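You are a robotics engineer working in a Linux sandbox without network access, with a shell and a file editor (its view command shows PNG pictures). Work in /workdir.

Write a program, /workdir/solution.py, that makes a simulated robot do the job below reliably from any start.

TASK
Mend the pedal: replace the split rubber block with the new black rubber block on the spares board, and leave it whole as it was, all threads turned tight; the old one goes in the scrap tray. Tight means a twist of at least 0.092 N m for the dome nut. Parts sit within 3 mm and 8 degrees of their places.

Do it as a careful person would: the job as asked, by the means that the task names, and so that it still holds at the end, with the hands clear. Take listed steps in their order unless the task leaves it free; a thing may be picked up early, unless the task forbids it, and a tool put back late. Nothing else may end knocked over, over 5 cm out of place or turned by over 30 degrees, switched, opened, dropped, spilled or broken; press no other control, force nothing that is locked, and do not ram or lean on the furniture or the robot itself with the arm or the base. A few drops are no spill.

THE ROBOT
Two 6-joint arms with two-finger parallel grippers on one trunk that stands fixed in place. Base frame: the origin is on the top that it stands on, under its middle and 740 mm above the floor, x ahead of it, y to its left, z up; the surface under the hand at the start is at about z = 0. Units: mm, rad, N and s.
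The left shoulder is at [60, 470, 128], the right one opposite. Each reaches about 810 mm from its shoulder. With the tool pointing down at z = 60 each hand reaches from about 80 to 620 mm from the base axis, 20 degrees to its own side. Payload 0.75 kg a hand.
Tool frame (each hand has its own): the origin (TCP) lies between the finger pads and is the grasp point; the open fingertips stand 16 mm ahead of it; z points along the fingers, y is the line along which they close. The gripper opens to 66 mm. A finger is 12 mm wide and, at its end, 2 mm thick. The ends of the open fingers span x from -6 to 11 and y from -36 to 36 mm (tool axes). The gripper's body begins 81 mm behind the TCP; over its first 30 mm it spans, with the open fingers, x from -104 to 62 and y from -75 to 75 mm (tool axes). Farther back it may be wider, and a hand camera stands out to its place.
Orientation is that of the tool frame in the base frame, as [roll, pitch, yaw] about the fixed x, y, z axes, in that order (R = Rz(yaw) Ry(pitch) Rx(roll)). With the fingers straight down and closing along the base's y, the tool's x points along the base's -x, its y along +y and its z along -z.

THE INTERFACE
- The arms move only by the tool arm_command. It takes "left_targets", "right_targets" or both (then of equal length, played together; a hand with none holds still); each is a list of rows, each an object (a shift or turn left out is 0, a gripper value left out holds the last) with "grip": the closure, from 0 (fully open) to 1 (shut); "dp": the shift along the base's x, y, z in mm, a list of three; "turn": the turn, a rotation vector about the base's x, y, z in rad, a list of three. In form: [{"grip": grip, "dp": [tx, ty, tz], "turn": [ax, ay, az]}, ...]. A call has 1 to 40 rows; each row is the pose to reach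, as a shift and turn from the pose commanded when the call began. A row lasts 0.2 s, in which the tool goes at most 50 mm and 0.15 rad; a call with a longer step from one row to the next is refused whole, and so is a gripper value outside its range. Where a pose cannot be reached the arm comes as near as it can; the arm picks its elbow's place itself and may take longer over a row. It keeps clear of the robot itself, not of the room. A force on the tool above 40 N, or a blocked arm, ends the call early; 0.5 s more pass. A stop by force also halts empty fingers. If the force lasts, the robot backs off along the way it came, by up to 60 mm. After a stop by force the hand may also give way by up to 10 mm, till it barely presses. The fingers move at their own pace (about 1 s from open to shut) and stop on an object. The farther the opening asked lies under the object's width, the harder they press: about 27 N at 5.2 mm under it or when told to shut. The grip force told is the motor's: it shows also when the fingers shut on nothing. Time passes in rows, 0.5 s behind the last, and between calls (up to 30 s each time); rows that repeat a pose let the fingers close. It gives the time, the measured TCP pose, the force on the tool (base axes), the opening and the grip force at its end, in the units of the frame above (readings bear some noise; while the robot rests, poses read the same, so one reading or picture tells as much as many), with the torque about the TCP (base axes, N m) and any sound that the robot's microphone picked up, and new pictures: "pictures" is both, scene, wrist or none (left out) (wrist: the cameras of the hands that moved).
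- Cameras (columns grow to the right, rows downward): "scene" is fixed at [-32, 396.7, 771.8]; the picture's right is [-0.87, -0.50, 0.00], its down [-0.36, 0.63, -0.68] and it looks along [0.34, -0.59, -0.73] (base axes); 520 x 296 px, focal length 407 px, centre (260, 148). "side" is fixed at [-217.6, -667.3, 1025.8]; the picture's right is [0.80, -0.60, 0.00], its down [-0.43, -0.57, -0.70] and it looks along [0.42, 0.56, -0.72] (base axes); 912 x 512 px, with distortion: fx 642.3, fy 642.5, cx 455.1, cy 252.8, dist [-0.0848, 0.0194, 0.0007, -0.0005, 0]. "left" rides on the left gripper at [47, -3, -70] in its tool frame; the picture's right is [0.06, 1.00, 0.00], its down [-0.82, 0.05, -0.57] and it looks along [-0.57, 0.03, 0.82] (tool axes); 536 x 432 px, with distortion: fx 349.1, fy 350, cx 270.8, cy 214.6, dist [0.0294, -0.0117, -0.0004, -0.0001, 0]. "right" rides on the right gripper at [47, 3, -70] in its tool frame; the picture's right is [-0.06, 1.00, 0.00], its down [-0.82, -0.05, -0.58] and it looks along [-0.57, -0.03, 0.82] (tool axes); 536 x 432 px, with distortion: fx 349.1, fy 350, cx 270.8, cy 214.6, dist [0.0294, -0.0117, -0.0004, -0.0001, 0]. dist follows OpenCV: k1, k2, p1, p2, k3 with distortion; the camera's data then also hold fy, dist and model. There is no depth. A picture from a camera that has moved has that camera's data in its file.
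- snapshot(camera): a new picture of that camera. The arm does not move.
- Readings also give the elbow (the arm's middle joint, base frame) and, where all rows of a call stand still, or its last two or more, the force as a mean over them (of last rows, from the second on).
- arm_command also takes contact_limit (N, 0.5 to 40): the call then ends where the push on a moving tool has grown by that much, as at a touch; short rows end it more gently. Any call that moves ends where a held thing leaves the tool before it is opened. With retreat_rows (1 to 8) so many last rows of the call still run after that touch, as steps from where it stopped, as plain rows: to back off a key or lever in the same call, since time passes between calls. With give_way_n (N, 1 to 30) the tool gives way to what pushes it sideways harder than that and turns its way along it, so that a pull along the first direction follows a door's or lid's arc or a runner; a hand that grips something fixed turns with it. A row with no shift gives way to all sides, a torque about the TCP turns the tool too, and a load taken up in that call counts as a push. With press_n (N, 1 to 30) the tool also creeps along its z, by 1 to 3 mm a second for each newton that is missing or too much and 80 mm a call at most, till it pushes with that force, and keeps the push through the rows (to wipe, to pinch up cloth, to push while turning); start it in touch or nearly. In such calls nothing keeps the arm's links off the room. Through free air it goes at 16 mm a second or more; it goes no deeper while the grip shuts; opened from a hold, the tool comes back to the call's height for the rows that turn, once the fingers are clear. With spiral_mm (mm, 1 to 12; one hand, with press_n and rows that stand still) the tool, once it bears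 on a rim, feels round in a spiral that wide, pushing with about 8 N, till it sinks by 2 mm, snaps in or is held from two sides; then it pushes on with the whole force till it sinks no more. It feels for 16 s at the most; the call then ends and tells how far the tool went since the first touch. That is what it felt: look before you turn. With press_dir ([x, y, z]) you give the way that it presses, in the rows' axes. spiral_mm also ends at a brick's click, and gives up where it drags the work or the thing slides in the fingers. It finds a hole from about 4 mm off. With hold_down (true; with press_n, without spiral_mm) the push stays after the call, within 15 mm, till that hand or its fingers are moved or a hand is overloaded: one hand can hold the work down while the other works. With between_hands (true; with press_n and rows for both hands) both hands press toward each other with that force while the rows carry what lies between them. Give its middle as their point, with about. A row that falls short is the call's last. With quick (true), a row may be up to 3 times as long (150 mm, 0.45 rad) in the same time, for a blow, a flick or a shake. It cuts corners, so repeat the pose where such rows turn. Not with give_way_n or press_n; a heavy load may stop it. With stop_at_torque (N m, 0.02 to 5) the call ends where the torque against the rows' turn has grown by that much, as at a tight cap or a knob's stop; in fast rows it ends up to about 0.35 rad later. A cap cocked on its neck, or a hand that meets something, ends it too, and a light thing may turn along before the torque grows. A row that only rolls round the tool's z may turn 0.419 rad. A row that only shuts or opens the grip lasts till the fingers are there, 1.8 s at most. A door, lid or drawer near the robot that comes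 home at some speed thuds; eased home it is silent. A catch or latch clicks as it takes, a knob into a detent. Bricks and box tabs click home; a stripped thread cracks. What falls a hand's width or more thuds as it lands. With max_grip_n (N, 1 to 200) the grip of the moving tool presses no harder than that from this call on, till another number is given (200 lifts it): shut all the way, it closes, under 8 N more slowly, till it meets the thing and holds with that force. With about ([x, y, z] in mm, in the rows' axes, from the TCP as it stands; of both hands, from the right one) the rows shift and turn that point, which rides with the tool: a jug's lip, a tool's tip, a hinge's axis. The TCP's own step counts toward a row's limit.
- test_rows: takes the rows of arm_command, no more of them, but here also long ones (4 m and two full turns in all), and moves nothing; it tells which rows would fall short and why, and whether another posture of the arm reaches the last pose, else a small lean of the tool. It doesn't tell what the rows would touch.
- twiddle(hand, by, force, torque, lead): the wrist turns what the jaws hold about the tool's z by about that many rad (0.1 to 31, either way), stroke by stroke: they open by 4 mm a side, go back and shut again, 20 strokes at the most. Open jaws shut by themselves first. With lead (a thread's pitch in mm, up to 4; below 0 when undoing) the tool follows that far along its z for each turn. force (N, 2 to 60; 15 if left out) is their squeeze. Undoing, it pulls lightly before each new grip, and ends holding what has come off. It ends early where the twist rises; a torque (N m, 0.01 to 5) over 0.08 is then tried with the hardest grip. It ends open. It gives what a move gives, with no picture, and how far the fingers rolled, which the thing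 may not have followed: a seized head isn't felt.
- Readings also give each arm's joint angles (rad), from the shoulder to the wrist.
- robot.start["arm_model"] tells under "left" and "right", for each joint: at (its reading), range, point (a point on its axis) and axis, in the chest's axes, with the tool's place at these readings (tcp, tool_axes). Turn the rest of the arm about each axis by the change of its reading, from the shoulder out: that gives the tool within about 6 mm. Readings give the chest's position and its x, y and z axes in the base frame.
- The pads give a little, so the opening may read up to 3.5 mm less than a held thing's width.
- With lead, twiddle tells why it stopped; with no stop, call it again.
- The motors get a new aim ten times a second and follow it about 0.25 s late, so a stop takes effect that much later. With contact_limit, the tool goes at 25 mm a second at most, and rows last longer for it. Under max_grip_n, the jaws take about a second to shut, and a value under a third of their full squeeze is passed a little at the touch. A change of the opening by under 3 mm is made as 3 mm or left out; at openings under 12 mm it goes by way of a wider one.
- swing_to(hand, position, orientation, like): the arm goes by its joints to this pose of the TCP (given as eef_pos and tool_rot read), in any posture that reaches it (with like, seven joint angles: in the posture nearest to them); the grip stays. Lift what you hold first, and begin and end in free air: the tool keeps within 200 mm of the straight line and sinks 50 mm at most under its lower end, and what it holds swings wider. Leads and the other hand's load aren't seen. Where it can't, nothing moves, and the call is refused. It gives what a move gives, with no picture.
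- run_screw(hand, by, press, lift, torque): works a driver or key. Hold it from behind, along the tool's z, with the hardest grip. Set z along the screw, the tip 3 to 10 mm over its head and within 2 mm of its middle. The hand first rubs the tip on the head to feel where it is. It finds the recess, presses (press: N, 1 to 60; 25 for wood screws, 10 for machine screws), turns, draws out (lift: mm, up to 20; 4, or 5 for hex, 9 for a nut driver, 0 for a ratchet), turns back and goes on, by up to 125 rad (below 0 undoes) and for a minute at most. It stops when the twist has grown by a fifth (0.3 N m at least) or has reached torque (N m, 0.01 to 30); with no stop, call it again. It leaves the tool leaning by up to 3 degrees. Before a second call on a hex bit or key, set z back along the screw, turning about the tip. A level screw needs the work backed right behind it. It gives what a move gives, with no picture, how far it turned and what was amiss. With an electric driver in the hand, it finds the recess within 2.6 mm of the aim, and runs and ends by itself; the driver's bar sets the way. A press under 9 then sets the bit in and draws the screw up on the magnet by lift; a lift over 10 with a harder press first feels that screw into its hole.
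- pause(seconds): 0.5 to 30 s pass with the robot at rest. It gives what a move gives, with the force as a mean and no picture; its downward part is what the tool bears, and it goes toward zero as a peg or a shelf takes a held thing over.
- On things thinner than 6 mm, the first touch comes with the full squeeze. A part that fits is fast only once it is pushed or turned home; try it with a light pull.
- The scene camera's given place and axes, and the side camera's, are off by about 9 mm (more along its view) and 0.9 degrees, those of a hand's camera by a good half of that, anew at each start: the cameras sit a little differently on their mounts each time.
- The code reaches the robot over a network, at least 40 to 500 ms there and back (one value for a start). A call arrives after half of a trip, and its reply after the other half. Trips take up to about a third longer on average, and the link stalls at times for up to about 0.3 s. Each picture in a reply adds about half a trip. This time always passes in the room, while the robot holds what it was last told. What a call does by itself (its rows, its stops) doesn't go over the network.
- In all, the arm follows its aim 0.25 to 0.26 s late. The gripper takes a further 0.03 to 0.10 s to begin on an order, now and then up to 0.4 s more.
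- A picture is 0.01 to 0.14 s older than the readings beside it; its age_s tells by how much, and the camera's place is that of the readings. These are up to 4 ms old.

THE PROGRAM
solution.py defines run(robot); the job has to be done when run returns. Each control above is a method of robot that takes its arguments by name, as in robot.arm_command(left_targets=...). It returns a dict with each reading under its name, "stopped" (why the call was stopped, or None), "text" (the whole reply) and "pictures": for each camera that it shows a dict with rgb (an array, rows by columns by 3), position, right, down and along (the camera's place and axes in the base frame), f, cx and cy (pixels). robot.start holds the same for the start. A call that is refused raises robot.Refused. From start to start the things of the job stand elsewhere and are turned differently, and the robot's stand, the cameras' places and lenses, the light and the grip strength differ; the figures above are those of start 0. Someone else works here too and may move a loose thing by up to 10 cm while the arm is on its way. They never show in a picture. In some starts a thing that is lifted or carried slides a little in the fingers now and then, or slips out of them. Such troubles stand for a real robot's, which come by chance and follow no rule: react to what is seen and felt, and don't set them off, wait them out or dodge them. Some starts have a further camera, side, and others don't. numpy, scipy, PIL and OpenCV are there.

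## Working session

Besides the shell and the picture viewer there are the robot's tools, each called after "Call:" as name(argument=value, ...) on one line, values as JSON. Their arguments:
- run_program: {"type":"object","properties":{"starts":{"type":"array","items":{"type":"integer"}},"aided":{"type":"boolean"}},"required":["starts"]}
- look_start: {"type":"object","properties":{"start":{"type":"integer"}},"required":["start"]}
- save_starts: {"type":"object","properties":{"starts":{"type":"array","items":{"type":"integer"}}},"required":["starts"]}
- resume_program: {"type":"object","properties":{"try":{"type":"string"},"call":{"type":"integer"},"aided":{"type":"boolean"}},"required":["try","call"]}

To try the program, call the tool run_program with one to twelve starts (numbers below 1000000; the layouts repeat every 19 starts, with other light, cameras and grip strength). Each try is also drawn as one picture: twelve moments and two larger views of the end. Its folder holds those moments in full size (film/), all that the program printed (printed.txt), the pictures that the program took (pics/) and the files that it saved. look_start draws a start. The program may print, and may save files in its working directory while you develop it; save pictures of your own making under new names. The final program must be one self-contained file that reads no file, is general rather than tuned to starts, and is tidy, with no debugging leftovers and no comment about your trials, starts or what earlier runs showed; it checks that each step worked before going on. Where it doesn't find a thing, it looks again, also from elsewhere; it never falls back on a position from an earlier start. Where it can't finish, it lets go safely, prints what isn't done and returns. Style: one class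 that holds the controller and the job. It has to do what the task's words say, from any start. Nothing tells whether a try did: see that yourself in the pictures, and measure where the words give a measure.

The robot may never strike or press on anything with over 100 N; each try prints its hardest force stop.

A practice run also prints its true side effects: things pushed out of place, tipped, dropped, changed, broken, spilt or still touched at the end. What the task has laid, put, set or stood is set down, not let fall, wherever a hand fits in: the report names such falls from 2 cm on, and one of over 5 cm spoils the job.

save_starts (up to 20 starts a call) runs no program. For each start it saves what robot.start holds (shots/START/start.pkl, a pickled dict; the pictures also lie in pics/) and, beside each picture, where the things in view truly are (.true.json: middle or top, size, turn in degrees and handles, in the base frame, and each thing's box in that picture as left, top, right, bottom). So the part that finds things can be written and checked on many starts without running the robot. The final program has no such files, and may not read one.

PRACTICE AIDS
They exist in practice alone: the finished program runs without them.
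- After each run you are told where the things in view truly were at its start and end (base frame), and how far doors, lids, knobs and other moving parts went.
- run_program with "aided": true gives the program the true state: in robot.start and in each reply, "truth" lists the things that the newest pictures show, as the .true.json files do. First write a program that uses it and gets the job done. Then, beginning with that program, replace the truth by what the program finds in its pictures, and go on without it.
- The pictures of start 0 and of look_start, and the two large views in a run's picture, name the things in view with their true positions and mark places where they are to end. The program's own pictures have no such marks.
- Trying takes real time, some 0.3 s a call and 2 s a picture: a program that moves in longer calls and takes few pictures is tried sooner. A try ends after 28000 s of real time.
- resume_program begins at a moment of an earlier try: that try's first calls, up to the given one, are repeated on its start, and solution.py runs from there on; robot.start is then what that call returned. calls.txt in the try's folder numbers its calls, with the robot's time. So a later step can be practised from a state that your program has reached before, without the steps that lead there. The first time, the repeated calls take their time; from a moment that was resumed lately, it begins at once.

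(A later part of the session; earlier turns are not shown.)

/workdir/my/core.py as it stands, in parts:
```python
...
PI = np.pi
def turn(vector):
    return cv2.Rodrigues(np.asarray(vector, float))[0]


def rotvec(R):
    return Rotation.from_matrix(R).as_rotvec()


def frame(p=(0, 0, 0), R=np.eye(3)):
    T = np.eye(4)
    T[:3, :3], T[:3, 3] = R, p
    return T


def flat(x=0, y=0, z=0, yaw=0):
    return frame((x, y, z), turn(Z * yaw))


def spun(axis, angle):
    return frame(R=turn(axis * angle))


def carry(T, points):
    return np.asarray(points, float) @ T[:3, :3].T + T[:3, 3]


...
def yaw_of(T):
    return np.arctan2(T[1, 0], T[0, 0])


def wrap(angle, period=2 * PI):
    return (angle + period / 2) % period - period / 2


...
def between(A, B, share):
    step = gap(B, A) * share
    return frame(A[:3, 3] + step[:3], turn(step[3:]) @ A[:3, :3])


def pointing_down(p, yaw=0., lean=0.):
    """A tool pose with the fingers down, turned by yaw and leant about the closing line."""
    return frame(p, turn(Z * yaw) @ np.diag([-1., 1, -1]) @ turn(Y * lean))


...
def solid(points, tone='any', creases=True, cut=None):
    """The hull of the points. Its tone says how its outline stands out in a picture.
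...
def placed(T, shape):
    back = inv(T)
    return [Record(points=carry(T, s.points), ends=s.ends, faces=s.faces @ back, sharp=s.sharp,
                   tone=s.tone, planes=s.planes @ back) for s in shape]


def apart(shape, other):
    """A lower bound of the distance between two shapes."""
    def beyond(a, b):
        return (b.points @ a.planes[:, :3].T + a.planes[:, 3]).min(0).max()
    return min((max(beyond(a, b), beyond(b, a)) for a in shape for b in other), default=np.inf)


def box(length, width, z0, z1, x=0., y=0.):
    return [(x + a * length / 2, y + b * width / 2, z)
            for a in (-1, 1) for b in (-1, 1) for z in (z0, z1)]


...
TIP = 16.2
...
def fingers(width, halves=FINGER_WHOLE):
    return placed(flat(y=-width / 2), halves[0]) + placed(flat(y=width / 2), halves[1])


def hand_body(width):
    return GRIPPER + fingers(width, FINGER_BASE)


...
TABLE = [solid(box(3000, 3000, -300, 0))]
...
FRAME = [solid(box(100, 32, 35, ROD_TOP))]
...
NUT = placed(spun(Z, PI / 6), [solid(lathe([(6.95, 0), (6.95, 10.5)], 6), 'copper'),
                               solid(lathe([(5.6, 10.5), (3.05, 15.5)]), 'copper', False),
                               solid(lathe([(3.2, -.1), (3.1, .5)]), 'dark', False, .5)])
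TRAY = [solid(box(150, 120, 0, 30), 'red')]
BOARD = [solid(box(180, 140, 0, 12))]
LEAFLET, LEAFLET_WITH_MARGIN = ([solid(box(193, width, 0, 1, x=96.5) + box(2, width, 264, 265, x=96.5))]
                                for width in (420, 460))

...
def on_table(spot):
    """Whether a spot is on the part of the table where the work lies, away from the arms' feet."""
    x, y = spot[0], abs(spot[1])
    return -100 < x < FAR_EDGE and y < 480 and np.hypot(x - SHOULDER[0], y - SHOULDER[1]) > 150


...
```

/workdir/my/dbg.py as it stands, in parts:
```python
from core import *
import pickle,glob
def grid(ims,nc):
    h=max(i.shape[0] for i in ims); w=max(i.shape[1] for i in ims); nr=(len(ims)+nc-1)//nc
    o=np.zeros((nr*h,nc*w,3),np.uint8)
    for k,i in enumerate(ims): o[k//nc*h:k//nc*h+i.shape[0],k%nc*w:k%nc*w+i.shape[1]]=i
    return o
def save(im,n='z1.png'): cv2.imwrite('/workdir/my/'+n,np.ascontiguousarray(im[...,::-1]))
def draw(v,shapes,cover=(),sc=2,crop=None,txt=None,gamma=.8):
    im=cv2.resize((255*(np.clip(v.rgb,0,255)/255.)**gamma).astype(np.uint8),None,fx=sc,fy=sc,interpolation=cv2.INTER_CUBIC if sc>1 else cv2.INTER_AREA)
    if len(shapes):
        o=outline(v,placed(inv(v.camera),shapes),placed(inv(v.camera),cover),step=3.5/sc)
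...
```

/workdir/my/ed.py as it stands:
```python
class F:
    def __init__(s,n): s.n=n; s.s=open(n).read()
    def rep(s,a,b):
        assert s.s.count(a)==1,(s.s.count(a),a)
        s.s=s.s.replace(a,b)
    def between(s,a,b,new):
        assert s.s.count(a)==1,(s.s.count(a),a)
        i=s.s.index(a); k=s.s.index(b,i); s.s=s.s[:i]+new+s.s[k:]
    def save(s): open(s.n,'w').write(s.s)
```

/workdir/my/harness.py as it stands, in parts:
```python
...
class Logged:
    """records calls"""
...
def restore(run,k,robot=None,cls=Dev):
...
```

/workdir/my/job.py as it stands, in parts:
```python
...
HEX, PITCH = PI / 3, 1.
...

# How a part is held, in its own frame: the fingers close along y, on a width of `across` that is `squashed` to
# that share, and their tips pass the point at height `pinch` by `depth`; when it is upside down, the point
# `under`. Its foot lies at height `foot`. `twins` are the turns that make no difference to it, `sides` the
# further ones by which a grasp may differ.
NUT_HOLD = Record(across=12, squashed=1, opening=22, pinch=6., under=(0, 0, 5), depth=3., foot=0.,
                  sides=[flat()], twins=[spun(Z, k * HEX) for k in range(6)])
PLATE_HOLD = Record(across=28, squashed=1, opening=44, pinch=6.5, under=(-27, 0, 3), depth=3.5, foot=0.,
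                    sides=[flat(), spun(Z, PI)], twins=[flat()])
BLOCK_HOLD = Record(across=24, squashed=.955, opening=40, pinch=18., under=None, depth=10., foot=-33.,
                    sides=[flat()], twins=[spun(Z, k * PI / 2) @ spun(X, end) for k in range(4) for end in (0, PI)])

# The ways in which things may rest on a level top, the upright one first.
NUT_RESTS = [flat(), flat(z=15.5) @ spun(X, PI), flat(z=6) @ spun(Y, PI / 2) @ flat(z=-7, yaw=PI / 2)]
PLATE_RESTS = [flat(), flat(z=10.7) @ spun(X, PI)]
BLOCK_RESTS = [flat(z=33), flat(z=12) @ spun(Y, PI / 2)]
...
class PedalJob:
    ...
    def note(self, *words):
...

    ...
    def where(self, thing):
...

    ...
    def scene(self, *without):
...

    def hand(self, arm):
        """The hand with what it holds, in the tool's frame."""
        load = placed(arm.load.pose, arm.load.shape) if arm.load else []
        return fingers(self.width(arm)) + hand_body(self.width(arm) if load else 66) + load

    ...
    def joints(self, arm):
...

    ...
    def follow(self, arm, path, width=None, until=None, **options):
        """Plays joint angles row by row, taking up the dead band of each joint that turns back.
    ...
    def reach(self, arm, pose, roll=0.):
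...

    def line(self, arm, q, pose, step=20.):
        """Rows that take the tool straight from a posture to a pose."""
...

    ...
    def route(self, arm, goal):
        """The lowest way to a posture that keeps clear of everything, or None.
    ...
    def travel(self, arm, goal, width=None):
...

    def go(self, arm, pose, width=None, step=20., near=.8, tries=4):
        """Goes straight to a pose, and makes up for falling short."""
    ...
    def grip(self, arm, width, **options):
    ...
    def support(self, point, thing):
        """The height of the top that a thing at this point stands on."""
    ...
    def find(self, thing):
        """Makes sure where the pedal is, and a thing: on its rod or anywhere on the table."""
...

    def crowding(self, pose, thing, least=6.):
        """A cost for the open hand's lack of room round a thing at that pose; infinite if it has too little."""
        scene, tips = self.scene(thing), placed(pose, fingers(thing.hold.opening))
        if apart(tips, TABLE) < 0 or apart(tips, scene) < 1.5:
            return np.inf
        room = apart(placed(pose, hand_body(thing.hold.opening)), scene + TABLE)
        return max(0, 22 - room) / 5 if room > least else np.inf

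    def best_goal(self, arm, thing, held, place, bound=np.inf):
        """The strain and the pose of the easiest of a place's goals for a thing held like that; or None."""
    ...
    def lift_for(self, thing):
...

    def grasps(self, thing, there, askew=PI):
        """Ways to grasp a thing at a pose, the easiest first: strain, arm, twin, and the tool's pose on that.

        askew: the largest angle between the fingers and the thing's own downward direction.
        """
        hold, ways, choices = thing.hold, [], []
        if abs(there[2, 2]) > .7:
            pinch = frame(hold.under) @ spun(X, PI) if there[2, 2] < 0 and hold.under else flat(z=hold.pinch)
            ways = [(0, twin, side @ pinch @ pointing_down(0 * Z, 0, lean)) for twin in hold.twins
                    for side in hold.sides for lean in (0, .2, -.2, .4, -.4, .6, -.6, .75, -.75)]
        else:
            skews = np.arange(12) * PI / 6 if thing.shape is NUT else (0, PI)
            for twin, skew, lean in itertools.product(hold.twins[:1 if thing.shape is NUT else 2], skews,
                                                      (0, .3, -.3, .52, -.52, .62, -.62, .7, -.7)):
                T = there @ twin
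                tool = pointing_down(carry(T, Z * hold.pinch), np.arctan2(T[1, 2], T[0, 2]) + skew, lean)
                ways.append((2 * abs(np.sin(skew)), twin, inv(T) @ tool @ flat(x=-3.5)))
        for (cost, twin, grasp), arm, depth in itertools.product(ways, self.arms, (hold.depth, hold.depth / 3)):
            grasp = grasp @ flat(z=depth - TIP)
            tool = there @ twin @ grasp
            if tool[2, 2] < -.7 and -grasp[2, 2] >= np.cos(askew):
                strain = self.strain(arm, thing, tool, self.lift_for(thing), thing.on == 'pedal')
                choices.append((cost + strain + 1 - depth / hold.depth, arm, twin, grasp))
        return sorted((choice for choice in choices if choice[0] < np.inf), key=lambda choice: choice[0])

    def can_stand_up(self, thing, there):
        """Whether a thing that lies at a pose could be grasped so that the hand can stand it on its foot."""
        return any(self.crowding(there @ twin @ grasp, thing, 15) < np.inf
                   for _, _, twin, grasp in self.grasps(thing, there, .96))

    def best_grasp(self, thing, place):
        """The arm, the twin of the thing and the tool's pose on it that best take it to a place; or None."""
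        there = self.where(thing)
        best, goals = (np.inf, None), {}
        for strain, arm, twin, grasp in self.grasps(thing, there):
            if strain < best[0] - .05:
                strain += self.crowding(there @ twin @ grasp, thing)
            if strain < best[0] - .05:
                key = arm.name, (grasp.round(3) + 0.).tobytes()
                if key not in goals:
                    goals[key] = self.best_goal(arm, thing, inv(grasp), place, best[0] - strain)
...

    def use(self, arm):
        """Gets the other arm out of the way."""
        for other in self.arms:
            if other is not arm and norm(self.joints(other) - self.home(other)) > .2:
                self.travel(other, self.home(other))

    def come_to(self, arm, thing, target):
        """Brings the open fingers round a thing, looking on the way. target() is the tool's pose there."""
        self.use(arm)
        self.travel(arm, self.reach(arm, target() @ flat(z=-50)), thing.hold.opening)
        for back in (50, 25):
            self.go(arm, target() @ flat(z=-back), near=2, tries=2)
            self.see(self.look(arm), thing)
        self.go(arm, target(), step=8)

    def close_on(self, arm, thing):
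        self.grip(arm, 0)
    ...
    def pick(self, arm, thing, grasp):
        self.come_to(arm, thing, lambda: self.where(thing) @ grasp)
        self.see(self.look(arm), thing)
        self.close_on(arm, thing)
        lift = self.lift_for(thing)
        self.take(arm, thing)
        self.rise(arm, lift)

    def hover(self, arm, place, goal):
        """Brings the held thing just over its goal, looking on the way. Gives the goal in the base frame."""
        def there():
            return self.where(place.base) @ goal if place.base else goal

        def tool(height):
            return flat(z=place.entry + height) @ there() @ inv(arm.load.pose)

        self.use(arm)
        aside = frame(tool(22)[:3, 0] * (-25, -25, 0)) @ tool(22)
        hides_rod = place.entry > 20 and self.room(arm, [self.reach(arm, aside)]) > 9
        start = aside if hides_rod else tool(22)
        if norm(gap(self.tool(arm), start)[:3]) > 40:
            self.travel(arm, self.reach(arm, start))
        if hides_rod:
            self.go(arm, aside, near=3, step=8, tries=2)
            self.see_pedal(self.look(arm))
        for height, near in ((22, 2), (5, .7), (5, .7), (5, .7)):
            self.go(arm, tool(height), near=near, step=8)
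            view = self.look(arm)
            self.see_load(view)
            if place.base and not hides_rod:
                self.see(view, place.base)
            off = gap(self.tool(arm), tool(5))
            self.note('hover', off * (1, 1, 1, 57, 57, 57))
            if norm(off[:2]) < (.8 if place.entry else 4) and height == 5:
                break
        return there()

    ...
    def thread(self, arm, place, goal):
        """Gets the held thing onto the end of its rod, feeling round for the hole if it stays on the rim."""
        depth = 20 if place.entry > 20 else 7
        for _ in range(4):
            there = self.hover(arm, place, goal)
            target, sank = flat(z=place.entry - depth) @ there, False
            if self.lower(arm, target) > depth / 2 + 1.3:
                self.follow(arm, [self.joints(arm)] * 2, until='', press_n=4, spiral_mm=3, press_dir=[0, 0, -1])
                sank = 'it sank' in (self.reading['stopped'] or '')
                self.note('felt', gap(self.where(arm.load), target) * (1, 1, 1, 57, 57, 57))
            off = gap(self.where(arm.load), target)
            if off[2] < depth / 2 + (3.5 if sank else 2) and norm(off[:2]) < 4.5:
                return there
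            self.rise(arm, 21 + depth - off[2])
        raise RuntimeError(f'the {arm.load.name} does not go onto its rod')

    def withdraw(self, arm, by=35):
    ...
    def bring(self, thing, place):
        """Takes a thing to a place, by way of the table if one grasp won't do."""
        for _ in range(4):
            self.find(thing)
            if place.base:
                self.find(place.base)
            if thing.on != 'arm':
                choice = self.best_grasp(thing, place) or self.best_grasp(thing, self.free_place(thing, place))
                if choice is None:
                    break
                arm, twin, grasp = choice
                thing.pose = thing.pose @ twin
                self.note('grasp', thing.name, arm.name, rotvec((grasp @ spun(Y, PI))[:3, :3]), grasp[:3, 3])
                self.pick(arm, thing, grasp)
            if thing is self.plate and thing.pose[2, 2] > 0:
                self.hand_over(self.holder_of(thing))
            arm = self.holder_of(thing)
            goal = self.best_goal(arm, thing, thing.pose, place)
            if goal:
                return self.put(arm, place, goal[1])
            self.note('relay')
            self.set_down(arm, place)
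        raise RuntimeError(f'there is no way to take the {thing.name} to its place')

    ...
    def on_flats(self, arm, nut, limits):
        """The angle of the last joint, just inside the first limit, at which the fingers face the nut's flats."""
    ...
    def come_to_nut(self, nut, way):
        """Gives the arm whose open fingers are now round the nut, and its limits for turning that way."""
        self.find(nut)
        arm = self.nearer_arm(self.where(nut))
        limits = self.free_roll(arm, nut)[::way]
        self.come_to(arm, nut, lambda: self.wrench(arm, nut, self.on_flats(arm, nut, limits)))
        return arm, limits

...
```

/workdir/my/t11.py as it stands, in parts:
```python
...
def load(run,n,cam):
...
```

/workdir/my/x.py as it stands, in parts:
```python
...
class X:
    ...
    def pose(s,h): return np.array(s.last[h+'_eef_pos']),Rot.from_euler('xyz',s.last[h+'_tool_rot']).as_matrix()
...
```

```bash
cd /workdir/my; cat > t44.py <<'EOF'
from harness import *
import sys,time
rng=np.random.default_rng(int(sys.argv[2]) if len(sys.argv)>2 else 0)
kind=sys.argv[1]
runs=[d.split('/')[-1] for d in sorted(glob.glob('/workdir/runs/039*')) if '203' not in d and '200' not in d]
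tot=0;bad=[]
for run in runs:
    j=restore(run,{'plate':8,'nut':9,'block':7}[kind]); j.note=lambda *a:None
    t={'plate':j.plate,'nut':j.nuts[1],'block':j.new}[kind]; t.on='table'
    n=0
    while n<20:
        p=j.pedal[:2,3]+rng.normal(0,90,2)
        h=j.support(np.r_[p,0],t); t.pose=flat(*p,h+.2,rng.uniform(0,2*PI))@t.rests[rng.integers(len(t.rests))]
        sh=placed(t.pose,t.shape)
        sc=[s for s in j.scene(t,j.board) if not (h==4 and s.tone=='red')]
        if apart(sh,sc)<0 or not on_table(p): continue
        if h==4 and np.abs(carry(inv(j.tray.pose),sh[0].points)[:,:2]/(72,57)).max()>1: continue
        if h==35 and np.abs((inv(j.pedal)@t.pose)[:2,3]/(60,45)).max()>1: continue
        n+=1; tot+=1; there=t.pose
        ok=any(j.crowding(there@tw@g,t)<np.inf for _,_,tw,g in j.grasps(t,there))
        if not ok:
            near=sorted((round(apart(sh,placed(j.where(o),o.shape))),o.name) for o in j.things if o is not t and o.on and o is not j.board)[:2]
            bad.append(1); print(run[-3:],p.round(),'h',h,'up',t.pose[2,2].round(),'pedal frame',(inv(j.pedal)@t.pose)[:2,3].round(),round(57*wrap(yaw_of(inv(j.pedal)@t.pose),PI)),near,len(j.grasps(t,there)))
print(kind,len(bad),'of',tot)
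EOF
(python t44.py plate > /tmp/p.txt &  python t44.py nut > /tmp/n.txt; python t44.py block > /tmp/b.txt; wait); cat /tmp/p.txt /tmp/n.txt /tmp/b.txt
```

```text
201 [148.  60.] h 35 up 1.0 pedal frame [14.  8.] -89 [(1, 'holder'), (8, 'new block')] 64
201 [ 89. 105.] h 35 up 1.0 pedal frame [-43. -39.] -65 [(0, 'holder'), (10, 'sound block')] 56
201 [174. 166.] h 0 up -1.0 pedal frame [-82.  58.] 86 [(4, 'holder'), (44, 'sound block')] 36
201 [96. 92.] h 35 up -1.0 pedal frame [-29. -35.] -36 [(0, 'holder'), (9, 'sound block')] 55
201 [123. 121.] h 35 up 1.0 pedal frame [-51.  -2.] 85 [(0, 'holder'), (9, 'sound block')] 50
201 [258. 143.] h 0 up 1.0 pedal frame [-39. 134.] 37 [(46, 'holder'), (73, 'second dome nut')] 36
201 [ 98. -33.] h 0 up 1.0 pedal frame [ 93. -63.] -71 [(1, 'holder'), (29, 'scrap tray')] 72
201 [ 92. 102.] h 35 up -1.0 pedal frame [-40. -36.] -42 [(0, 'holder'), (9, 'sound block')] 54
201 [142. 134.] h 35 up 1.0 pedal frame [-59.  19.] 54 [(0, 'holder'), (9, 'sound block')] 40
201 [130.  90.] h 35 up 1.0 pedal frame [-19.  -2.] 50 [(0, 'holder'), (9, 'sound block')] 60
201 [242. 143.] h 0 up -1.0 pedal frame [-44. 119.] -81 [(21, 'holder'), (74, 'sound block')] 46
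201 [ 9. 96.] h 0 up -1.0 pedal frame [ -53. -119.] -84 [(22, 'holder'), (74, 'new block')] 62
202 [365.  -7.] h 35 up 1.0 pedal frame [35. 25.] 23 [(0, 'holder'), (9, 'new block')] 32
202 [332.  33.] h 35 up -1.0 pedal frame [-8. -4.] 28 [(0, 'holder'), (9, 'new block')] 32
202 [315.   7.] h 35 up 1.0 pedal frame [ 16. -23.] -19 [(0, 'holder'), (9, 'new block')] 40
202 [355.  22.] h 35 up -1.0 pedal frame [ 5. 18.] -64 [(0, 'holder'), (9, 'new block')] 54
202 [296. -71.] h 0 up 1.0 pedal frame [ 91. -50.] 50 [(1, 'scrap tray'), (7, 'holder')] 56
202 [334.  29.] h 35 up -1.0 pedal frame [-4. -2.] 53 [(0, 'holder'), (9, 'new block')] 58
202 [347. -71.] h 0 up 1.0 pedal frame [97.  0.] 75 [(8, 'holder'), (21, 'scrap tray')] 52
204 [352. 122.] h 0 up 1.0 pedal frame [-121.   52.] -67 [(26, 'holder'), (64, 'leaflet')] 44
204 [243.  20.] h 35 up 1.0 pedal frame [  1. -34.] 25 [(1, 'holder'), (15, 'new block')] 38
204 [309. -17.] h 35 up -1.0 pedal frame [24. 38.] -26 [(1, 'holder'), (9, 'new block')] 40
204 [190.  25.] h 0 up 1.0 pedal frame [  6. -88.] 3 [(23, 'holder'), (29, 'first dome nut')] 40
204 [199.  25.] h 0 up 1.0 pedal frame [  5. -79.] -10 [(8, 'holder'), (38, 'first dome nut')] 40
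204 [380. -21.] h 0 up -1.0 pedal frame [ 13. 108.] 61 [(10, 'leaflet'), (12, 'holder')] 54
204 [282. 113.] h 0 up -1.0 pedal frame [-98. -15.] -68 [(5, 'holder'), (43, 'sound block')] 48
205 [384.  18.] h 0 up -1.0 pedal frame [-113.   84.] 19 [(25, 'leaflet'), (34, 'holder')] 40
205 [ 346. -141.] h 0 up 1.0 pedal frame [51. 75.] -28 [(3, 'holder'), (6, 'scrap tray')] 12
205 [194.  96.] h 0 up 1.0 pedal frame [-155. -117.] -85 [(81, 'holder'), (97, 'second dome nut')] 60
205 [404. -30.] h 0 up -1.0 pedal frame [-70. 113.] 5 [(8, 'leaflet'), (49, 'holder')] 38
206 [146.  96.] h 35 up 1.0 pedal frame [16.  8.] -81 [(1, 'holder'), (8, 'new block')] 60
206 [228. 195.] h 0 up -1.0 pedal frame [-112.   26.] 51 [(9, 'holder'), (47, 'sound block')] 27
206 [253.  22.] h 0 up -1.0 pedal frame [ 24. 137.] 71 [(0, 'scrap tray'), (22, 'first dome nut')] 52
206 [144. 145.] h 35 up 1.0 pedal frame [-25. -20.] -65 [(1, 'holder'), (8, 'sound block')] 36
206 [117.  86.] h 35 up 1.0 pedal frame [ 39. -13.] 19 [(1, 'holder'), (8, 'new block')] 46
206 [120. 126.] h 35 up -1.0 pedal frame [  4. -31.] 4 [(1, 'holder'), (8, 'new block')] 53
207 [390.   5.] h 35 up 1.0 pedal frame [13. 41.] -10 [(0, 'holder'), (16, 'new block')] 40
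207 [338.  15.] h 35 up 1.0 pedal frame [-5. -8.] -82 [(0, 'holder'), (9, 'sound block')] 56
207 [381.  35.] h 35 up -1.0 pedal frame [-18.  37.] 29 [(0, 'holder'), (9, 'sound block')] 24
207 [320.  15.] h 35 up -1.0 pedal frame [ -8. -26.] -23 [(0, 'holder'), (9, 'sound block')] 48
208 [ 424. -131.] h 0 up -1.0 pedal frame [159.  47.] 17 [(7, 'leaflet'), (46, 'holder')] 42
208 [329.  52.] h 35 up 1.0 pedal frame [-27. -42.] -33 [(1, 'holder'), (12, 'sound block')] 42
208 [398.  24.] h 35 up -1.0 pedal frame [ 4. 26.] -46 [(1, 'holder'), (8, 'new block')] 46
208 [357. -98.] h 0 up -1.0 pedal frame [124. -19.] -30 [(10, 'scrap tray'), (13, 'holder')] 22
208 [401.  57.] h 35 up 1.0 pedal frame [-29.  30.] -41 [(1, 'holder'), (8, 'sound block')] 46
208 [267. -40.] h 0 up 1.0 pedal frame [  63. -106.] -84 [(6, 'scrap tray'), (10, 'holder')] 68
208 [365.  24.] h 35 up 1.0 pedal frame [ 3. -7.] 1 [(1, 'holder'), (8, 'new block')] 44
209 [374. 162.] h 0 up -1.0 pedal frame [-128.   81.] 1 [(20, 'holder'), (35, 'leaflet')] 36
209 [363.  34.] h 35 up -1.0 pedal frame [-8. 36.] 26 [(0, 'holder'), (9, 'sound block')] 29
209 [184. 190.] h 0 up 1.0 pedal frame [-206.  -95.] 58 [(88, 'second dome nut'), (106, 'holder')] 36
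209 [324.  22.] h 35 up 1.0 pedal frame [-7. -6.] -58 [(0, 'holder'), (9, 'sound block')] 56
209 [344. 124.] h 0 up 1.0 pedal frame [-100.   41.] 88 [(20, 'holder'), (43, 'leaflet')] 44
209 [374.   8.] h 35 up -1.0 pedal frame [20. 39.] -53 [(0, 'holder'), (9, 'new block')] 33
209 [399. 164.] h 0 up 1.0 pedal frame [-124.  105.] -33 [(6, 'leaflet'), (33, 'holder')] 40
209 [244.   8.] h 0 up 1.0 pedal frame [-14. -86.] 5 [(19, 'holder'), (59, 'first dome nut')] 38
209 [397.  44.] h 0 up 1.0 pedal frame [-9. 71.] -8 [(2, 'holder'), (25, 'leaflet')] 40
plate 56 of 160
201 [148.  61.] h 35 up 1.0 pedal frame [14.  8.] -88 [(0, 'holder'), (8, 'new block')] 172
201 [80. 38.] h 0 up -1.0 pedal frame [ 20. -63.] -19 [(7, 'holder'), (60, 'new block')] 166
202 [430.  40.] h 0 up 1.0 pedal frame [-5. 94.] 20 [(7, 'leaflet'), (38, 'holder')] 96
202 [330.  44.] h 35 up 1.0 pedal frame [-19.  -5.] 58 [(0, 'holder'), (4, 'sound block')] 164
202 [366.  -7.] h 35 up 1.0 pedal frame [35. 25.] 23 [(0, 'holder'), (12, 'new block')] 118
202 [345. -51.] h 0 up -1.0 pedal frame [77. -0.] 64 [(6, 'holder'), (42, 'new block')] 156
202 [ 230. -190.] h 4 up -1.0 pedal frame [ 204. -128.] 75 [(-20, 'scrap tray'), (25, 'split block')] 100
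202 [333.  33.] h 35 up 0.0 pedal frame [-2. -0.] -62 [(0, 'holder'), (13, 'sound block')] 290
202 [420.  59.] h 0 up 0.0 pedal frame [-27.  79.] -21 [(16, 'leaflet'), (27, 'holder')] 210
202 [ 294. -149.] h 4 up 1.0 pedal frame [170. -60.] 77 [(-15, 'scrap tray'), (14, 'split block')] 100
202 [333.   0.] h 35 up -1.0 pedal frame [25. -7.] 76 [(0, 'holder'), (4, 'new block')] 144
204 [295.  12.] h 35 up 0.0 pedal frame [ 5. 13.] 42 [(1, 'holder'), (18, 'new block')] 312
204 [275.  18.] h 35 up 0.0 pedal frame [-5. -9.] -20 [(1, 'holder'), (17, 'sound block')] 328
204 [288. -81.] h 0 up 1.0 pedal frame [92. 29.] -87 [(22, 'holder'), (25, 'scrap tray')] 134
205 [338. -10.] h 0 up -1.0 pedal frame [-77.  44.] 37 [(6, 'holder'), (44, 'sound block')] 136
205 [ 254. -161.] h 0 up 1.0 pedal frame [ 86. -11.] -16 [(15, 'holder'), (20, 'scrap tray')] 110
205 [367. -88.] h 0 up 0.0 pedal frame [-3. 80.] 19 [(28, 'holder'), (52, 'leaflet')] 256
205 [413. -82.] h 0 up -1.0 pedal frame [-20. 131.] -53 [(9, 'leaflet'), (76, 'holder')] 116
205 [347.  45.] h 0 up -1.0 pedal frame [-133.   43.] 80 [(62, 'holder'), (76, 'leaflet')] 156
205 [226.   7.] h 0 up 0.0 pedal frame [-79. -73.] -53 [(12, 'holder'), (68, 'sound block')] 359
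207 [360.  32.] h 35 up 0.0 pedal frame [-15.  23.] -16 [(0, 'holder'), (8, 'sound block')] 276
207 [374.  11.] h 35 up -1.0 pedal frame [ 5. 26.] -34 [(0, 'holder'), (14, 'new block')] 112
207 [412. -51.] h 0 up -1.0 pedal frame [74. 53.] -48 [(3, 'holder'), (37, 'leaflet')] 106
207 [414. -34.] h 0 up -1.0 pedal frame [57. 57.] 32 [(1, 'holder'), (36, 'leaflet')] 124
207 [374.   3.] h 35 up -1.0 pedal frame [13. 24.] -66 [(0, 'holder'), (9, 'new block')] 148
207 [381. -18.] h 35 up 0.0 pedal frame [28. 30.] 73 [(0, 'holder'), (15, 'new block')] 252
207 [421.  -6.] h 0 up -1.0 pedal frame [31. 69.] 61 [(13, 'holder'), (30, 'leaflet')] 120
207 [ 245. -142.] h 4 up -1.0 pedal frame [ 134. -128.] -46 [(-20, 'scrap tray'), (15, 'split block')] 114
207 [425.  23.] h 0 up 0.0 pedal frame [ 7. 72.] 34 [(19, 'holder'), (24, 'leaflet')] 220
207 [363. -17.] h 35 up -1.0 pedal frame [31. 10.] 28 [(0, 'holder'), (4, 'new block')] 124
208 [403.  18.] h 35 up 0.0 pedal frame [ 3. 32.] 77 [(0, 'holder'), (18, 'new block')] 234
208 [430.  26.] h 0 up 1.0 pedal frame [ 3. 59.] -49 [(3, 'holder'), (19, 'leaflet')] 120
208 [ 235. -113.] h 4 up 0.0 pedal frame [ 142. -136.] -46 [(-16, 'scrap tray'), (12, 'split block')] 260
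208 [370.  10.] h 35 up 1.0 pedal frame [17. -3.] 66 [(0, 'holder'), (6, 'new block')] 152
208 [ 302. -190.] h 4 up 1.0 pedal frame [216. -76.] -8 [(-15, 'scrap tray'), (52, 'split block')] 124
208 [310. -33.] h 0 up 1.0 pedal frame [ 59. -64.] -12 [(8, 'holder'), (28, 'scrap tray')] 176
208 [304. 128.] h 0 up 1.0 pedal frame [-103.  -65.] -38 [(32, 'holder'), (71, 'sound block')] 116
208 [384.  57.] h 35 up 0.0 pedal frame [-23.  12.] 79 [(0, 'holder'), (8, 'sound block')] 243
209 [274.   7.] h 0 up 0.0 pedal frame [ -4. -51.] -9 [(0, 'holder'), (56, 'sound block')] 332
209 [ 300. -165.] h 4 up 0.0 pedal frame [173. -74.] -44 [(-16, 'scrap tray'), (11, 'split block')] 231
209 [406.  67.] h 0 up -1.0 pedal frame [-28.  85.] -40 [(25, 'leaflet'), (29, 'holder')] 100
209 [397.  50.] h 0 up -1.0 pedal frame [-13.  73.] 26 [(16, 'holder'), (34, 'leaflet')] 114
209 [422. -14.] h 0 up 1.0 pedal frame [55. 79.] -27 [(13, 'leaflet'), (23, 'holder')] 122
nut 43 of 160
201 [175. 166.] h 0 up 0.0 pedal frame [-82.  58.] -46 [(6, 'holder'), (36, 'sound block')] 72
201 [ 93. 102.] h 35 up 0.0 pedal frame [-39. -36.] -46 [(0, 'holder'), (2, 'sound block')] 108
201 [123. -24.] h 0 up 0.0 pedal frame [ 90. -37.] -46 [(3, 'holder'), (7, 'scrap tray')] 144
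204 [251.  41.] h 35 up 0.0 pedal frame [-21. -31.] -29 [(0, 'holder'), (6, 'sound block')] 87
204 [309. -17.] h 35 up 0.0 pedal frame [24. 38.] -29 [(0, 'holder'), (31, 'sound block')] 72
205 [ 385. -112.] h 0 up 0.0 pedal frame [ 15. 108.] 24 [(10, 'leaflet'), (25, 'holder')] 98
205 [286.  22.] h 0 up 0.0 pedal frame [-98. -13.] 24 [(12, 'holder'), (43, 'sound block')] 122
205 [384.  19.] h 0 up 0.0 pedal frame [-113.   84.] 24 [(28, 'leaflet'), (37, 'holder')] 77
206 [189. -38.] h 4 up 0.0 pedal frame [108. 114.] -82 [(-26, 'scrap tray'), (3, 'split block')] 127
206 [161. 250.] h 0 up 0.0 pedal frame [-122.  -60.] 1 [(25, 'holder'), (56, 'sound block')] 77
206 [58. 44.] h 0 up 1.0 pedal frame [107. -40.] -68 [(27, 'holder'), (67, 'scrap tray')] 106
206 [187.  21.] h 0 up 0.0 pedal frame [59. 81.] -27 [(4, 'scrap tray'), (14, 'holder')] 131
206 [27. 75.] h 0 up 0.0 pedal frame [ 96. -83.] -89 [(19, 'holder'), (100, 'scrap tray')] 117
207 [398.  97.] h 0 up 0.0 pedal frame [-77.  65.] 31 [(0, 'holder'), (27, 'leaflet')] 89
207 [259. 127.] h 0 up 0.0 pedal frame [-132.  -67.] 31 [(52, 'holder'), (78, 'sound block')] 92
207 [294. 133.] h 0 up 0.0 pedal frame [-132.  -31.] 31 [(33, 'holder'), (62, 'sound block')] 86
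207 [287. -25.] h 0 up 0.0 pedal frame [ 22. -67.] 31 [(1, 'holder'), (28, 'second dome nut')] 99
208 [366. 134.] h 0 up 0.0 pedal frame [-108.   -0.] 8 [(28, 'holder'), (55, 'leaflet')] 72
208 [357. -84.] h 0 up 0.0 pedal frame [109. -18.] 8 [(9, 'scrap tray'), (22, 'holder')] 57
208 [ 423. -132.] h 0 up 0.0 pedal frame [160.  46.] 8 [(12, 'leaflet'), (61, 'holder')] 88
208 [356. -98.] h 0 up 0.0 pedal frame [124. -20.] 8 [(18, 'scrap tray'), (26, 'holder')] 45
209 [375. 161.] h 0 up 0.0 pedal frame [-129.   79.] 19 [(34, 'holder'), (39, 'leaflet')] 70
209 [274. 101.] h 0 up 0.0 pedal frame [-97. -35.] 19 [(3, 'holder'), (39, 'sound block')] 72
block 23 of 160
```

```bash
cd /workdir/my; cat > /tmp/e.py <<'EOF'
from ed import F
c=F('core.py')
c.rep("""TRAY = [solid(box(150, 120, 0, 30), 'red')]
""","""TRAY = [solid(box(150, 120, 0, 30), 'red')]
TRAY_WALLS = [solid(points) for side in (-1, 1)
              for points in (box(6, 120, 0, 30, x=72 * side), box(150, 6, 0, 30, y=57 * side))]
""")
c.save()
j=F('job.py')
j.between("# How a part is held","# The ways in which","""# How a part is held, in its own frame: the fingers close along y, on a width of `across` that is `squashed` to
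# that share, and their tips pass the point at height `pinch` by `depth`; when it is upside down, the point
# `under`. Its foot lies at height `foot`. `twins` are the turns that make no difference to it, `sides` the
# further ones by which a grasp may differ, and `makeshifts` those that will do where there is little room.
NUT_HOLD = Record(across=12, squashed=1, opening=22, pinch=6., under=(0, 0, 5), depth=3., foot=0.,
                  twins=[spun(Z, k * HEX) for k in range(6)], sides=[flat()],
                  makeshifts=[spun(Z, -.35), spun(Z, .35)])
PLATE_HOLD = Record(across=28, squashed=1, opening=41, pinch=6.5, under=(-27, 0, 3), depth=3.5, foot=0.,
                    twins=[flat()], sides=[flat(), spun(Z, PI)], makeshifts=[flat(-10), flat(10)])
BLOCK_HOLD = Record(across=24, squashed=.955, opening=40, pinch=18., under=None, depth=10., foot=-33.,
                    twins=[spun(Z, k * PI / 2) @ spun(X, end) for k in range(4) for end in (0, PI)],
                    sides=[flat()], makeshifts=[])

""")
j.rep("""        scene, tips = self.scene(thing), placed(pose, fingers(thing.hold.opening))
        if apart(tips, TABLE) < 0 or apart(tips, scene) < 1.5:
            return np.inf
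        room = apart(placed(pose, hand_body(thing.hold.opening)), scene + TABLE)
        return max(0, 22 - room) / 5 if room > least else np.inf
""","""        width = thing.hold.opening if width is None else width
        scene, tips = self.obstacles(thing), placed(pose, fingers(width))
        if apart(tips, TABLE) < 0 or apart(tips, scene) < 1.5:
            return np.inf
        room = apart(placed(pose, hand_body(width)), scene + TABLE)
        return max(0, 22 - room) / 5 if room > least else np.inf
""")
j.rep("""    def crowding(self, pose, thing, least=6.):
        \"\"\"A cost for the open hand's lack""","""    def crowding(self, pose, thing, least=6., width=None):
        \"\"\"A cost for the hand's lack""")
j.rep("""    def hand(self, arm):
""","""    def obstacles(self, thing):
        \"\"\"What is in the way of the fingers round a thing: not the top that it stands on.\"\"\"
        height = self.support(thing.pose[:3, 3], thing) if thing.on == 'table' else 0
        below = self.tray if height == 4 else self.board if height == 12 else thing
        return self.scene(thing, below) + (placed(self.tray.pose, TRAY_WALLS) if height == 4 else [])

    def hand(self, arm):
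""")
j.between("    def grasps(self, thing","    def use(self, arm)",'''    def grasps(self, thing, there, askew=PI):
        """Ways to grasp a thing at a pose, the plainest first: a cost, the thing's twin, and the tool's pose on that.

        askew: the largest angle between the fingers and the thing's own downward direction.
        """
        hold, loose, ways, choices = thing.hold, thing.on != 'pedal', [], []
        if abs(there[2, 2]) > .7:
            pinch = frame(hold.under) @ spun(X, PI) if there[2, 2] < 0 and hold.under else flat(z=hold.pinch)
            for twin, side, (k, makeshift), lean in itertools.product(
                    hold.twins, hold.sides, enumerate([flat()] + loose * hold.makeshifts),
                    (0, .2, -.2, .4, -.4, .6, -.6, .75, -.75)):
                ways.append((1.5 * (k > 0), twin, side @ pinch @ makeshift @ pointing_down(0 * Z, 0, lean)))
        else:
            skews = np.arange(12) * PI / 6 if thing.shape is NUT else (0, PI)
            for twin, skew, lean in itertools.product(hold.twins[:1 if thing.shape is NUT else 2], skews,
                                                      (0, .3, -.3, .52, -.52, .62, -.62, .7, -.7)):
                T = there @ twin
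                tool = pointing_down(carry(T, Z * hold.pinch), np.arctan2(T[1, 2], T[0, 2]) + skew, lean)
                ways.append((2 * abs(np.sin(skew)), twin, inv(T) @ tool @ flat(x=-3.5)))
        tilts = (0, -1, 1) if loose and thing is not self.plate else (0,)
        for (cost, twin, grasp), tilt, depth in itertools.product(ways, tilts, (hold.depth, hold.depth / 3)):
            grasp = grasp @ spun(X, .25 * tilt) @ flat(z=depth - TIP)
            if (there @ twin @ grasp)[2, 2] < -.7 and -grasp[2, 2] >= np.cos(askew):
                choices.append((cost + 2 * abs(tilt) + 1 - depth / hold.depth, twin, grasp))
        return sorted(choices, key=lambda choice: choice[0])

    def can_stand_up(self, thing, there):
        """Whether a thing that lies at a pose could be grasped so that the hand can stand it on its foot."""
        tools = (there @ twin @ grasp for cost, twin, grasp in self.grasps(thing, there, .96) if cost < 2)
        return any(min(self.strain(arm, thing, tool, 25, False) for arm in self.arms) < np.inf
                   and self.crowding(tool, thing, 15) < np.inf for tool in tools)

    def best_grasp(self, thing, place):
        """The arm, the twin of the thing and the tool's pose on it that best take it to a place; or None."""
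        there, best, goals = self.where(thing), (np.inf, None), {}
        for cost, twin, grasp in self.grasps(thing, there):
            tool = there @ twin @ grasp
            if cost + 5 * (1 + tool[2, 2]) < best[0]:
                cost += self.crowding(tool, thing)
            for arm in self.arms * bool(cost + 5 * (1 + tool[2, 2]) < best[0]):
                strain = cost + self.strain(arm, thing, tool, self.lift_for(thing), thing.on == 'pedal')
                key = arm.name, (grasp.round(3) + 0.).tobytes()
                if strain < best[0] - .05 and key not in goals:
                    goals[key] = self.best_goal(arm, thing, inv(grasp), place, best[0] - strain)
                if goals.get(key) and strain + goals[key][0] < best[0]:
                    best = strain + goals[key][0], (arm, twin, grasp)
        return best[1]

    def best_drag(self, thing):
        """The arm, its tool's pose on top of a thing, and the shift that best bring the thing into the open."""
        shape, scene = placed(thing.pose, thing.shape), self.obstacles(thing)
        top = np.r_[shape[0].points[:, :2].mean(0), shape[0].points[:, 2].max() + 2]

        def room(shift):
            return min(apart(placed(frame(shift), shape), scene), 50)

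        shifts = [turn(Z * k * PI / 8) @ X * far for k in range(16) for far in (25, 50, 80)]
        shifts = [shift for shift in shifts if on_table(top + shift)
                  and min(room(shift * k / 6) for k in range(1, 7)) > min(room(0 * X), 4) - 2 - self.tries]
        tools = [pointing_down(top, k * PI / 6, lean) @ spun(X, tilt) @ flat(z=-TIP)
                 for k in range(12) for lean in (0, .3, -.3, .6, -.6) for tilt in (0, .3, -.3, .55, -.55)]
        tools = sorted(((self.crowding(T, thing, width=0) + 5 * T[2, 2], T) for T in tools), key=lambda way: way[0])
        for shift in sorted(shifts, key=lambda shift: norm(shift) / 5 - room(shift)):
            for (cost, T), arm in itertools.product(tools, self.arms):
                if cost < np.inf and all(self.strain(arm, thing, frame(shift * share) @ T, 25, False)
                                         + self.crowding(frame(shift * share) @ T, thing, width=0) < np.inf
                                         for share in (0, .5, 1)):
                    return arm, T, shift
        raise RuntimeError(f'no hand gets at the {thing.name}')

''')
j.rep("""    def hover(self, arm, place, goal):
""",'''    def drag(self, thing):
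        """Drags a loose thing that no grasp gets at into the open, with the shut fingertips on its top."""
        arm, tool, shift = self.best_drag(thing)
        self.note('drag', arm.name, shift, rotvec((tool @ spun(Y, PI))[:3, :3]))
        offset = inv(thing.pose) @ tool
        self.come_to(arm, thing, lambda: thing.pose @ offset, 0)
        pressed = flat(z=-8) @ self.tool(arm)
        down = self.line(arm, self.joints(arm), pressed, 3)
        thing.pose, thing.sure = frame(shift) @ thing.pose, False
        self.follow(arm, down + self.line(arm, down[-1], frame(shift) @ pressed, 5))
        self.withdraw(arm, 45)

    def hover(self, arm, place, goal):
''')
j.rep('''    def come_to(self, arm, thing, target):
        """Brings the open fingers round a thing, looking on the way. target() is the tool's pose there."""
        self.use(arm)
        self.travel(arm, self.reach(arm, target() @ flat(z=-50)), thing.hold.opening)
''','''    def come_to(self, arm, thing, target, width):
        """Brings the fingers to a thing, looking on the way. target() is the tool's pose there."""
        self.use(arm)
        self.travel(arm, self.reach(arm, target() @ flat(z=-50)), thing.hold.opening)
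''')
j.rep("""        self.go(arm, target(), step=8)

""","""        if width != thing.hold.opening:
            self.grip(arm, width)
        self.go(arm, target(), step=8)

""")
j.rep("self.come_to(arm, thing, lambda: self.where(thing) @ grasp)","self.come_to(arm, thing, lambda: self.where(thing) @ grasp, thing.hold.opening)")
j.rep("self.on_flats(arm, nut, limits)))\n        return arm, limits","self.on_flats(arm, nut, limits)), nut.hold.opening)\n        return arm, limits")
j.rep("""        for _ in range(4):
            self.find(thing)
            if place.base:""","""        for _ in range(5):
            self.find(thing)
            if place.base:""")
j.rep("""                if choice is None:
                    break
""","""                if choice is None and thing.on == 'table':
                    self.drag(thing)
                    continue
                if choice is None:
                    break
""")
j.save()
EOF
PYTHONPATH=. python /tmp/e.py; cat > t44.py <<'EOF'
from harness import *
import sys,time
rng=np.random.default_rng(int(sys.argv[2]) if len(sys.argv)>2 else 0)
kind=sys.argv[1]
runs=[d.split('/')[-1] for d in sorted(glob.glob('/workdir/runs/039*')) if '203' not in d and '200' not in d]
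tot=0;bad=0;drag=0;T=0
for run in runs:
    j=restore(run,{'plate':8,'nut':9,'block':7}[kind]); j.note=lambda *a:None
    t={'plate':j.plate,'nut':j.nuts[1],'block':j.new}[kind]; t.on='table'
    n=0
    while n<16:
        p=j.pedal[:2,3]+rng.normal(0,90,2)
        h=j.support(np.r_[p,0],t); t.pose=flat(*p,h+.2,rng.uniform(0,2*PI))@t.rests[rng.integers(len(t.rests))]
        sh=placed(t.pose,t.shape)
        sc=j.obstacles(t)
        if apart(sh,sc)<0 or not on_table(p): continue
        if h==35 and (np.abs((inv(j.pedal)@t.pose)[:2,3]/(60,45)).max()>1 or apart(sh,placed(j.pedal,FRAME))<0): continue
        n+=1; tot+=1; there=t.pose; t0=time.time()
        def can(there): return any(j.crowding(there@tw@g,t)<np.inf and min(j.strain(a,t,there@tw@g,25,False) for a in j.arms)<np.inf for _,tw,g in j.grasps(t,there))
        if not can(there):
            near=sorted((round(apart(sh,placed(j.where(o),o.shape))),o.name) for o in j.things if o is not t and o.on and o is not j.board)[:2]
            try: arm,tool,shift=j.best_drag(t); ok=can(frame(shift)@there); r=f'drag {shift.round()} {ok}'
            except RuntimeError: ok=False; r='no drag'
            drag+=ok; bad+=not ok; T=max(T,time.time()-t0)
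            if not ok: print(run[-3:],p.round(),'h',h,'up',t.pose[2,2].round(),'pedal frame',(inv(j.pedal)@t.pose)[:2,3].round(),round(57*wrap(yaw_of(inv(j.pedal)@t.pose),PI)),near,r)
print(kind,'dragged',drag,'stuck',bad,'of',tot,'longest',T)
EOF
(python t44.py plate > /tmp/p.txt &  python t44.py nut > /tmp/n.txt; python t44.py block > /tmp/b.txt; wait); cat /tmp/p.txt /tmp/n.txt /tmp/b.txt
```

```text
202 [406. 117.] h 0 up -1.0 pedal frame [-84.  78.] -2 [(14, 'holder'), (24, 'leaflet')] drag [ 0. 50.  0.] False
202 [412.  16.] h 0 up 1.0 pedal frame [17. 75.] 8 [(5, 'leaflet'), (6, 'holder')] no drag
204 [384. -17.] h 0 up -1.0 pedal frame [ 10. 111.] -83 [(7, 'leaflet'), (14, 'holder')] drag [-10. -23.   0.] False
207 [407. 202.] h 0 up -1.0 pedal frame [-177.   92.] 45 [(8, 'leaflet'), (96, 'holder')] drag [ 0. 25.  0.] False
208 [344. 112.] h 0 up 1.0 pedal frame [-86. -25.] -80 [(4, 'holder'), (43, 'sound block')] drag [-25.   0.   0.] False
209 [351. -99.] h 0 up 1.0 pedal frame [117. -11.] 24 [(2, 'scrap tray'), (4, 'holder')] drag [ 23. -10.   0.] False
209 [363. -80.] h 0 up 1.0 pedal frame [102.   5.] 68 [(8, 'holder'), (25, 'scrap tray')] drag [-23. -10.   0.] False
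plate dragged 15 stuck 7 of 128 longest 1.5637686252593994
201 [80. 38.] h 0 up -1.0 pedal frame [ 20. -63.] -19 [(7, 'holder'), (60, 'new block')] no drag
202 [430.  40.] h 0 up 1.0 pedal frame [-5. 94.] 20 [(7, 'leaflet'), (38, 'holder')] no drag
202 [420.  59.] h 0 up 0.0 pedal frame [-27.  79.] -21 [(16, 'leaflet'), (27, 'holder')] no drag
205 [ 291. -174.] h 0 up 1.0 pedal frame [93. 28.] -88 [(2, 'scrap tray'), (22, 'holder')] no drag
207 [424.   3.] h 0 up 1.0 pedal frame [22. 73.] 4 [(18, 'holder'), (27, 'leaflet')] no drag
208 [438. -18.] h 0 up -1.0 pedal frame [48. 65.] 41 [(9, 'holder'), (12, 'leaflet')] no drag
208 [397.  18.] h 35 up -1.0 pedal frame [10. 25.] -57 [(0, 'holder'), (11, 'new block')] no drag
208 [444.   9.] h 0 up -1.0 pedal frame [20. 72.] 69 [(6, 'leaflet'), (16, 'holder')] no drag
208 [449.  38.] h 0 up 0.0 pedal frame [-3. 73.] 42 [(0, 'leaflet'), (19, 'holder')] no drag
208 [403.  18.] h 35 up 0.0 pedal frame [ 3. 32.] 77 [(0, 'holder'), (18, 'new block')] drag [ 0. 25.  0.] False
209 [390.  16.] h 0 up 1.0 pedal frame [17. 56.] -62 [(1, 'holder'), (44, 'leaflet')] no drag
nut dragged 8 stuck 11 of 128 longest 1.7929656505584717
206 [189. -38.] h 4 up 0.0 pedal frame [108. 114.] -82 [(-26, 'scrap tray'), (3, 'split block')] drag [ 23. -10.   0.] False
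207 [287. -25.] h 0 up 0.0 pedal frame [ 22. -67.] 31 [(1, 'holder'), (28, 'second dome nut')] drag [-10. -23.   0.] False
block dragged 4 stuck 2 of 128 longest 0.8303947448730469
```

```bash
cd /workdir/my; cat >> harness.py <<'EOF'
class Chance(Dev):
    """lets loads fall at random points of their way, to practise the recovery"""
    share=.5
    def travel(s,arm,goal,width=None):
        if not hasattr(s,'rng'): s.rng=np.random.default_rng(int(abs(s.reading['t']*10+s.pedal[0,3]*1000))); s.dropped={}
        if arm.load and s.dropped.get(s.step,0)<1 and s.rng.random()<s.share:
            path=s.route(arm,goal)
            if path and len(path)>5:
                k=s.rng.integers(1,max(2,int(len(path)*.8))); s.dropped[s.step]=1
                s.follow(arm,path[:k+1]); s.note('DROP',arm.load.name,s.where(arm.load)[:3,3],'row',k,'of',len(path),'pedal frame',(inv(s.pedal)@s.where(arm.load))[:3,3])
                s.follow(arm,[s.joints(arm)],arm.load.hold.across+8); s.follow(arm,[s.joints(arm)],0)
                raise RuntimeError('practice drop')
        return super().travel(arm,goal,width)
EOF
cat > ../solution.py <<'EOF'
import sys; sys.path.insert(0,'/workdir/my')
from harness import *
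def run(robot):
    go(Chance(Logged(robot)))
EOF
```

```text
(no output)
```

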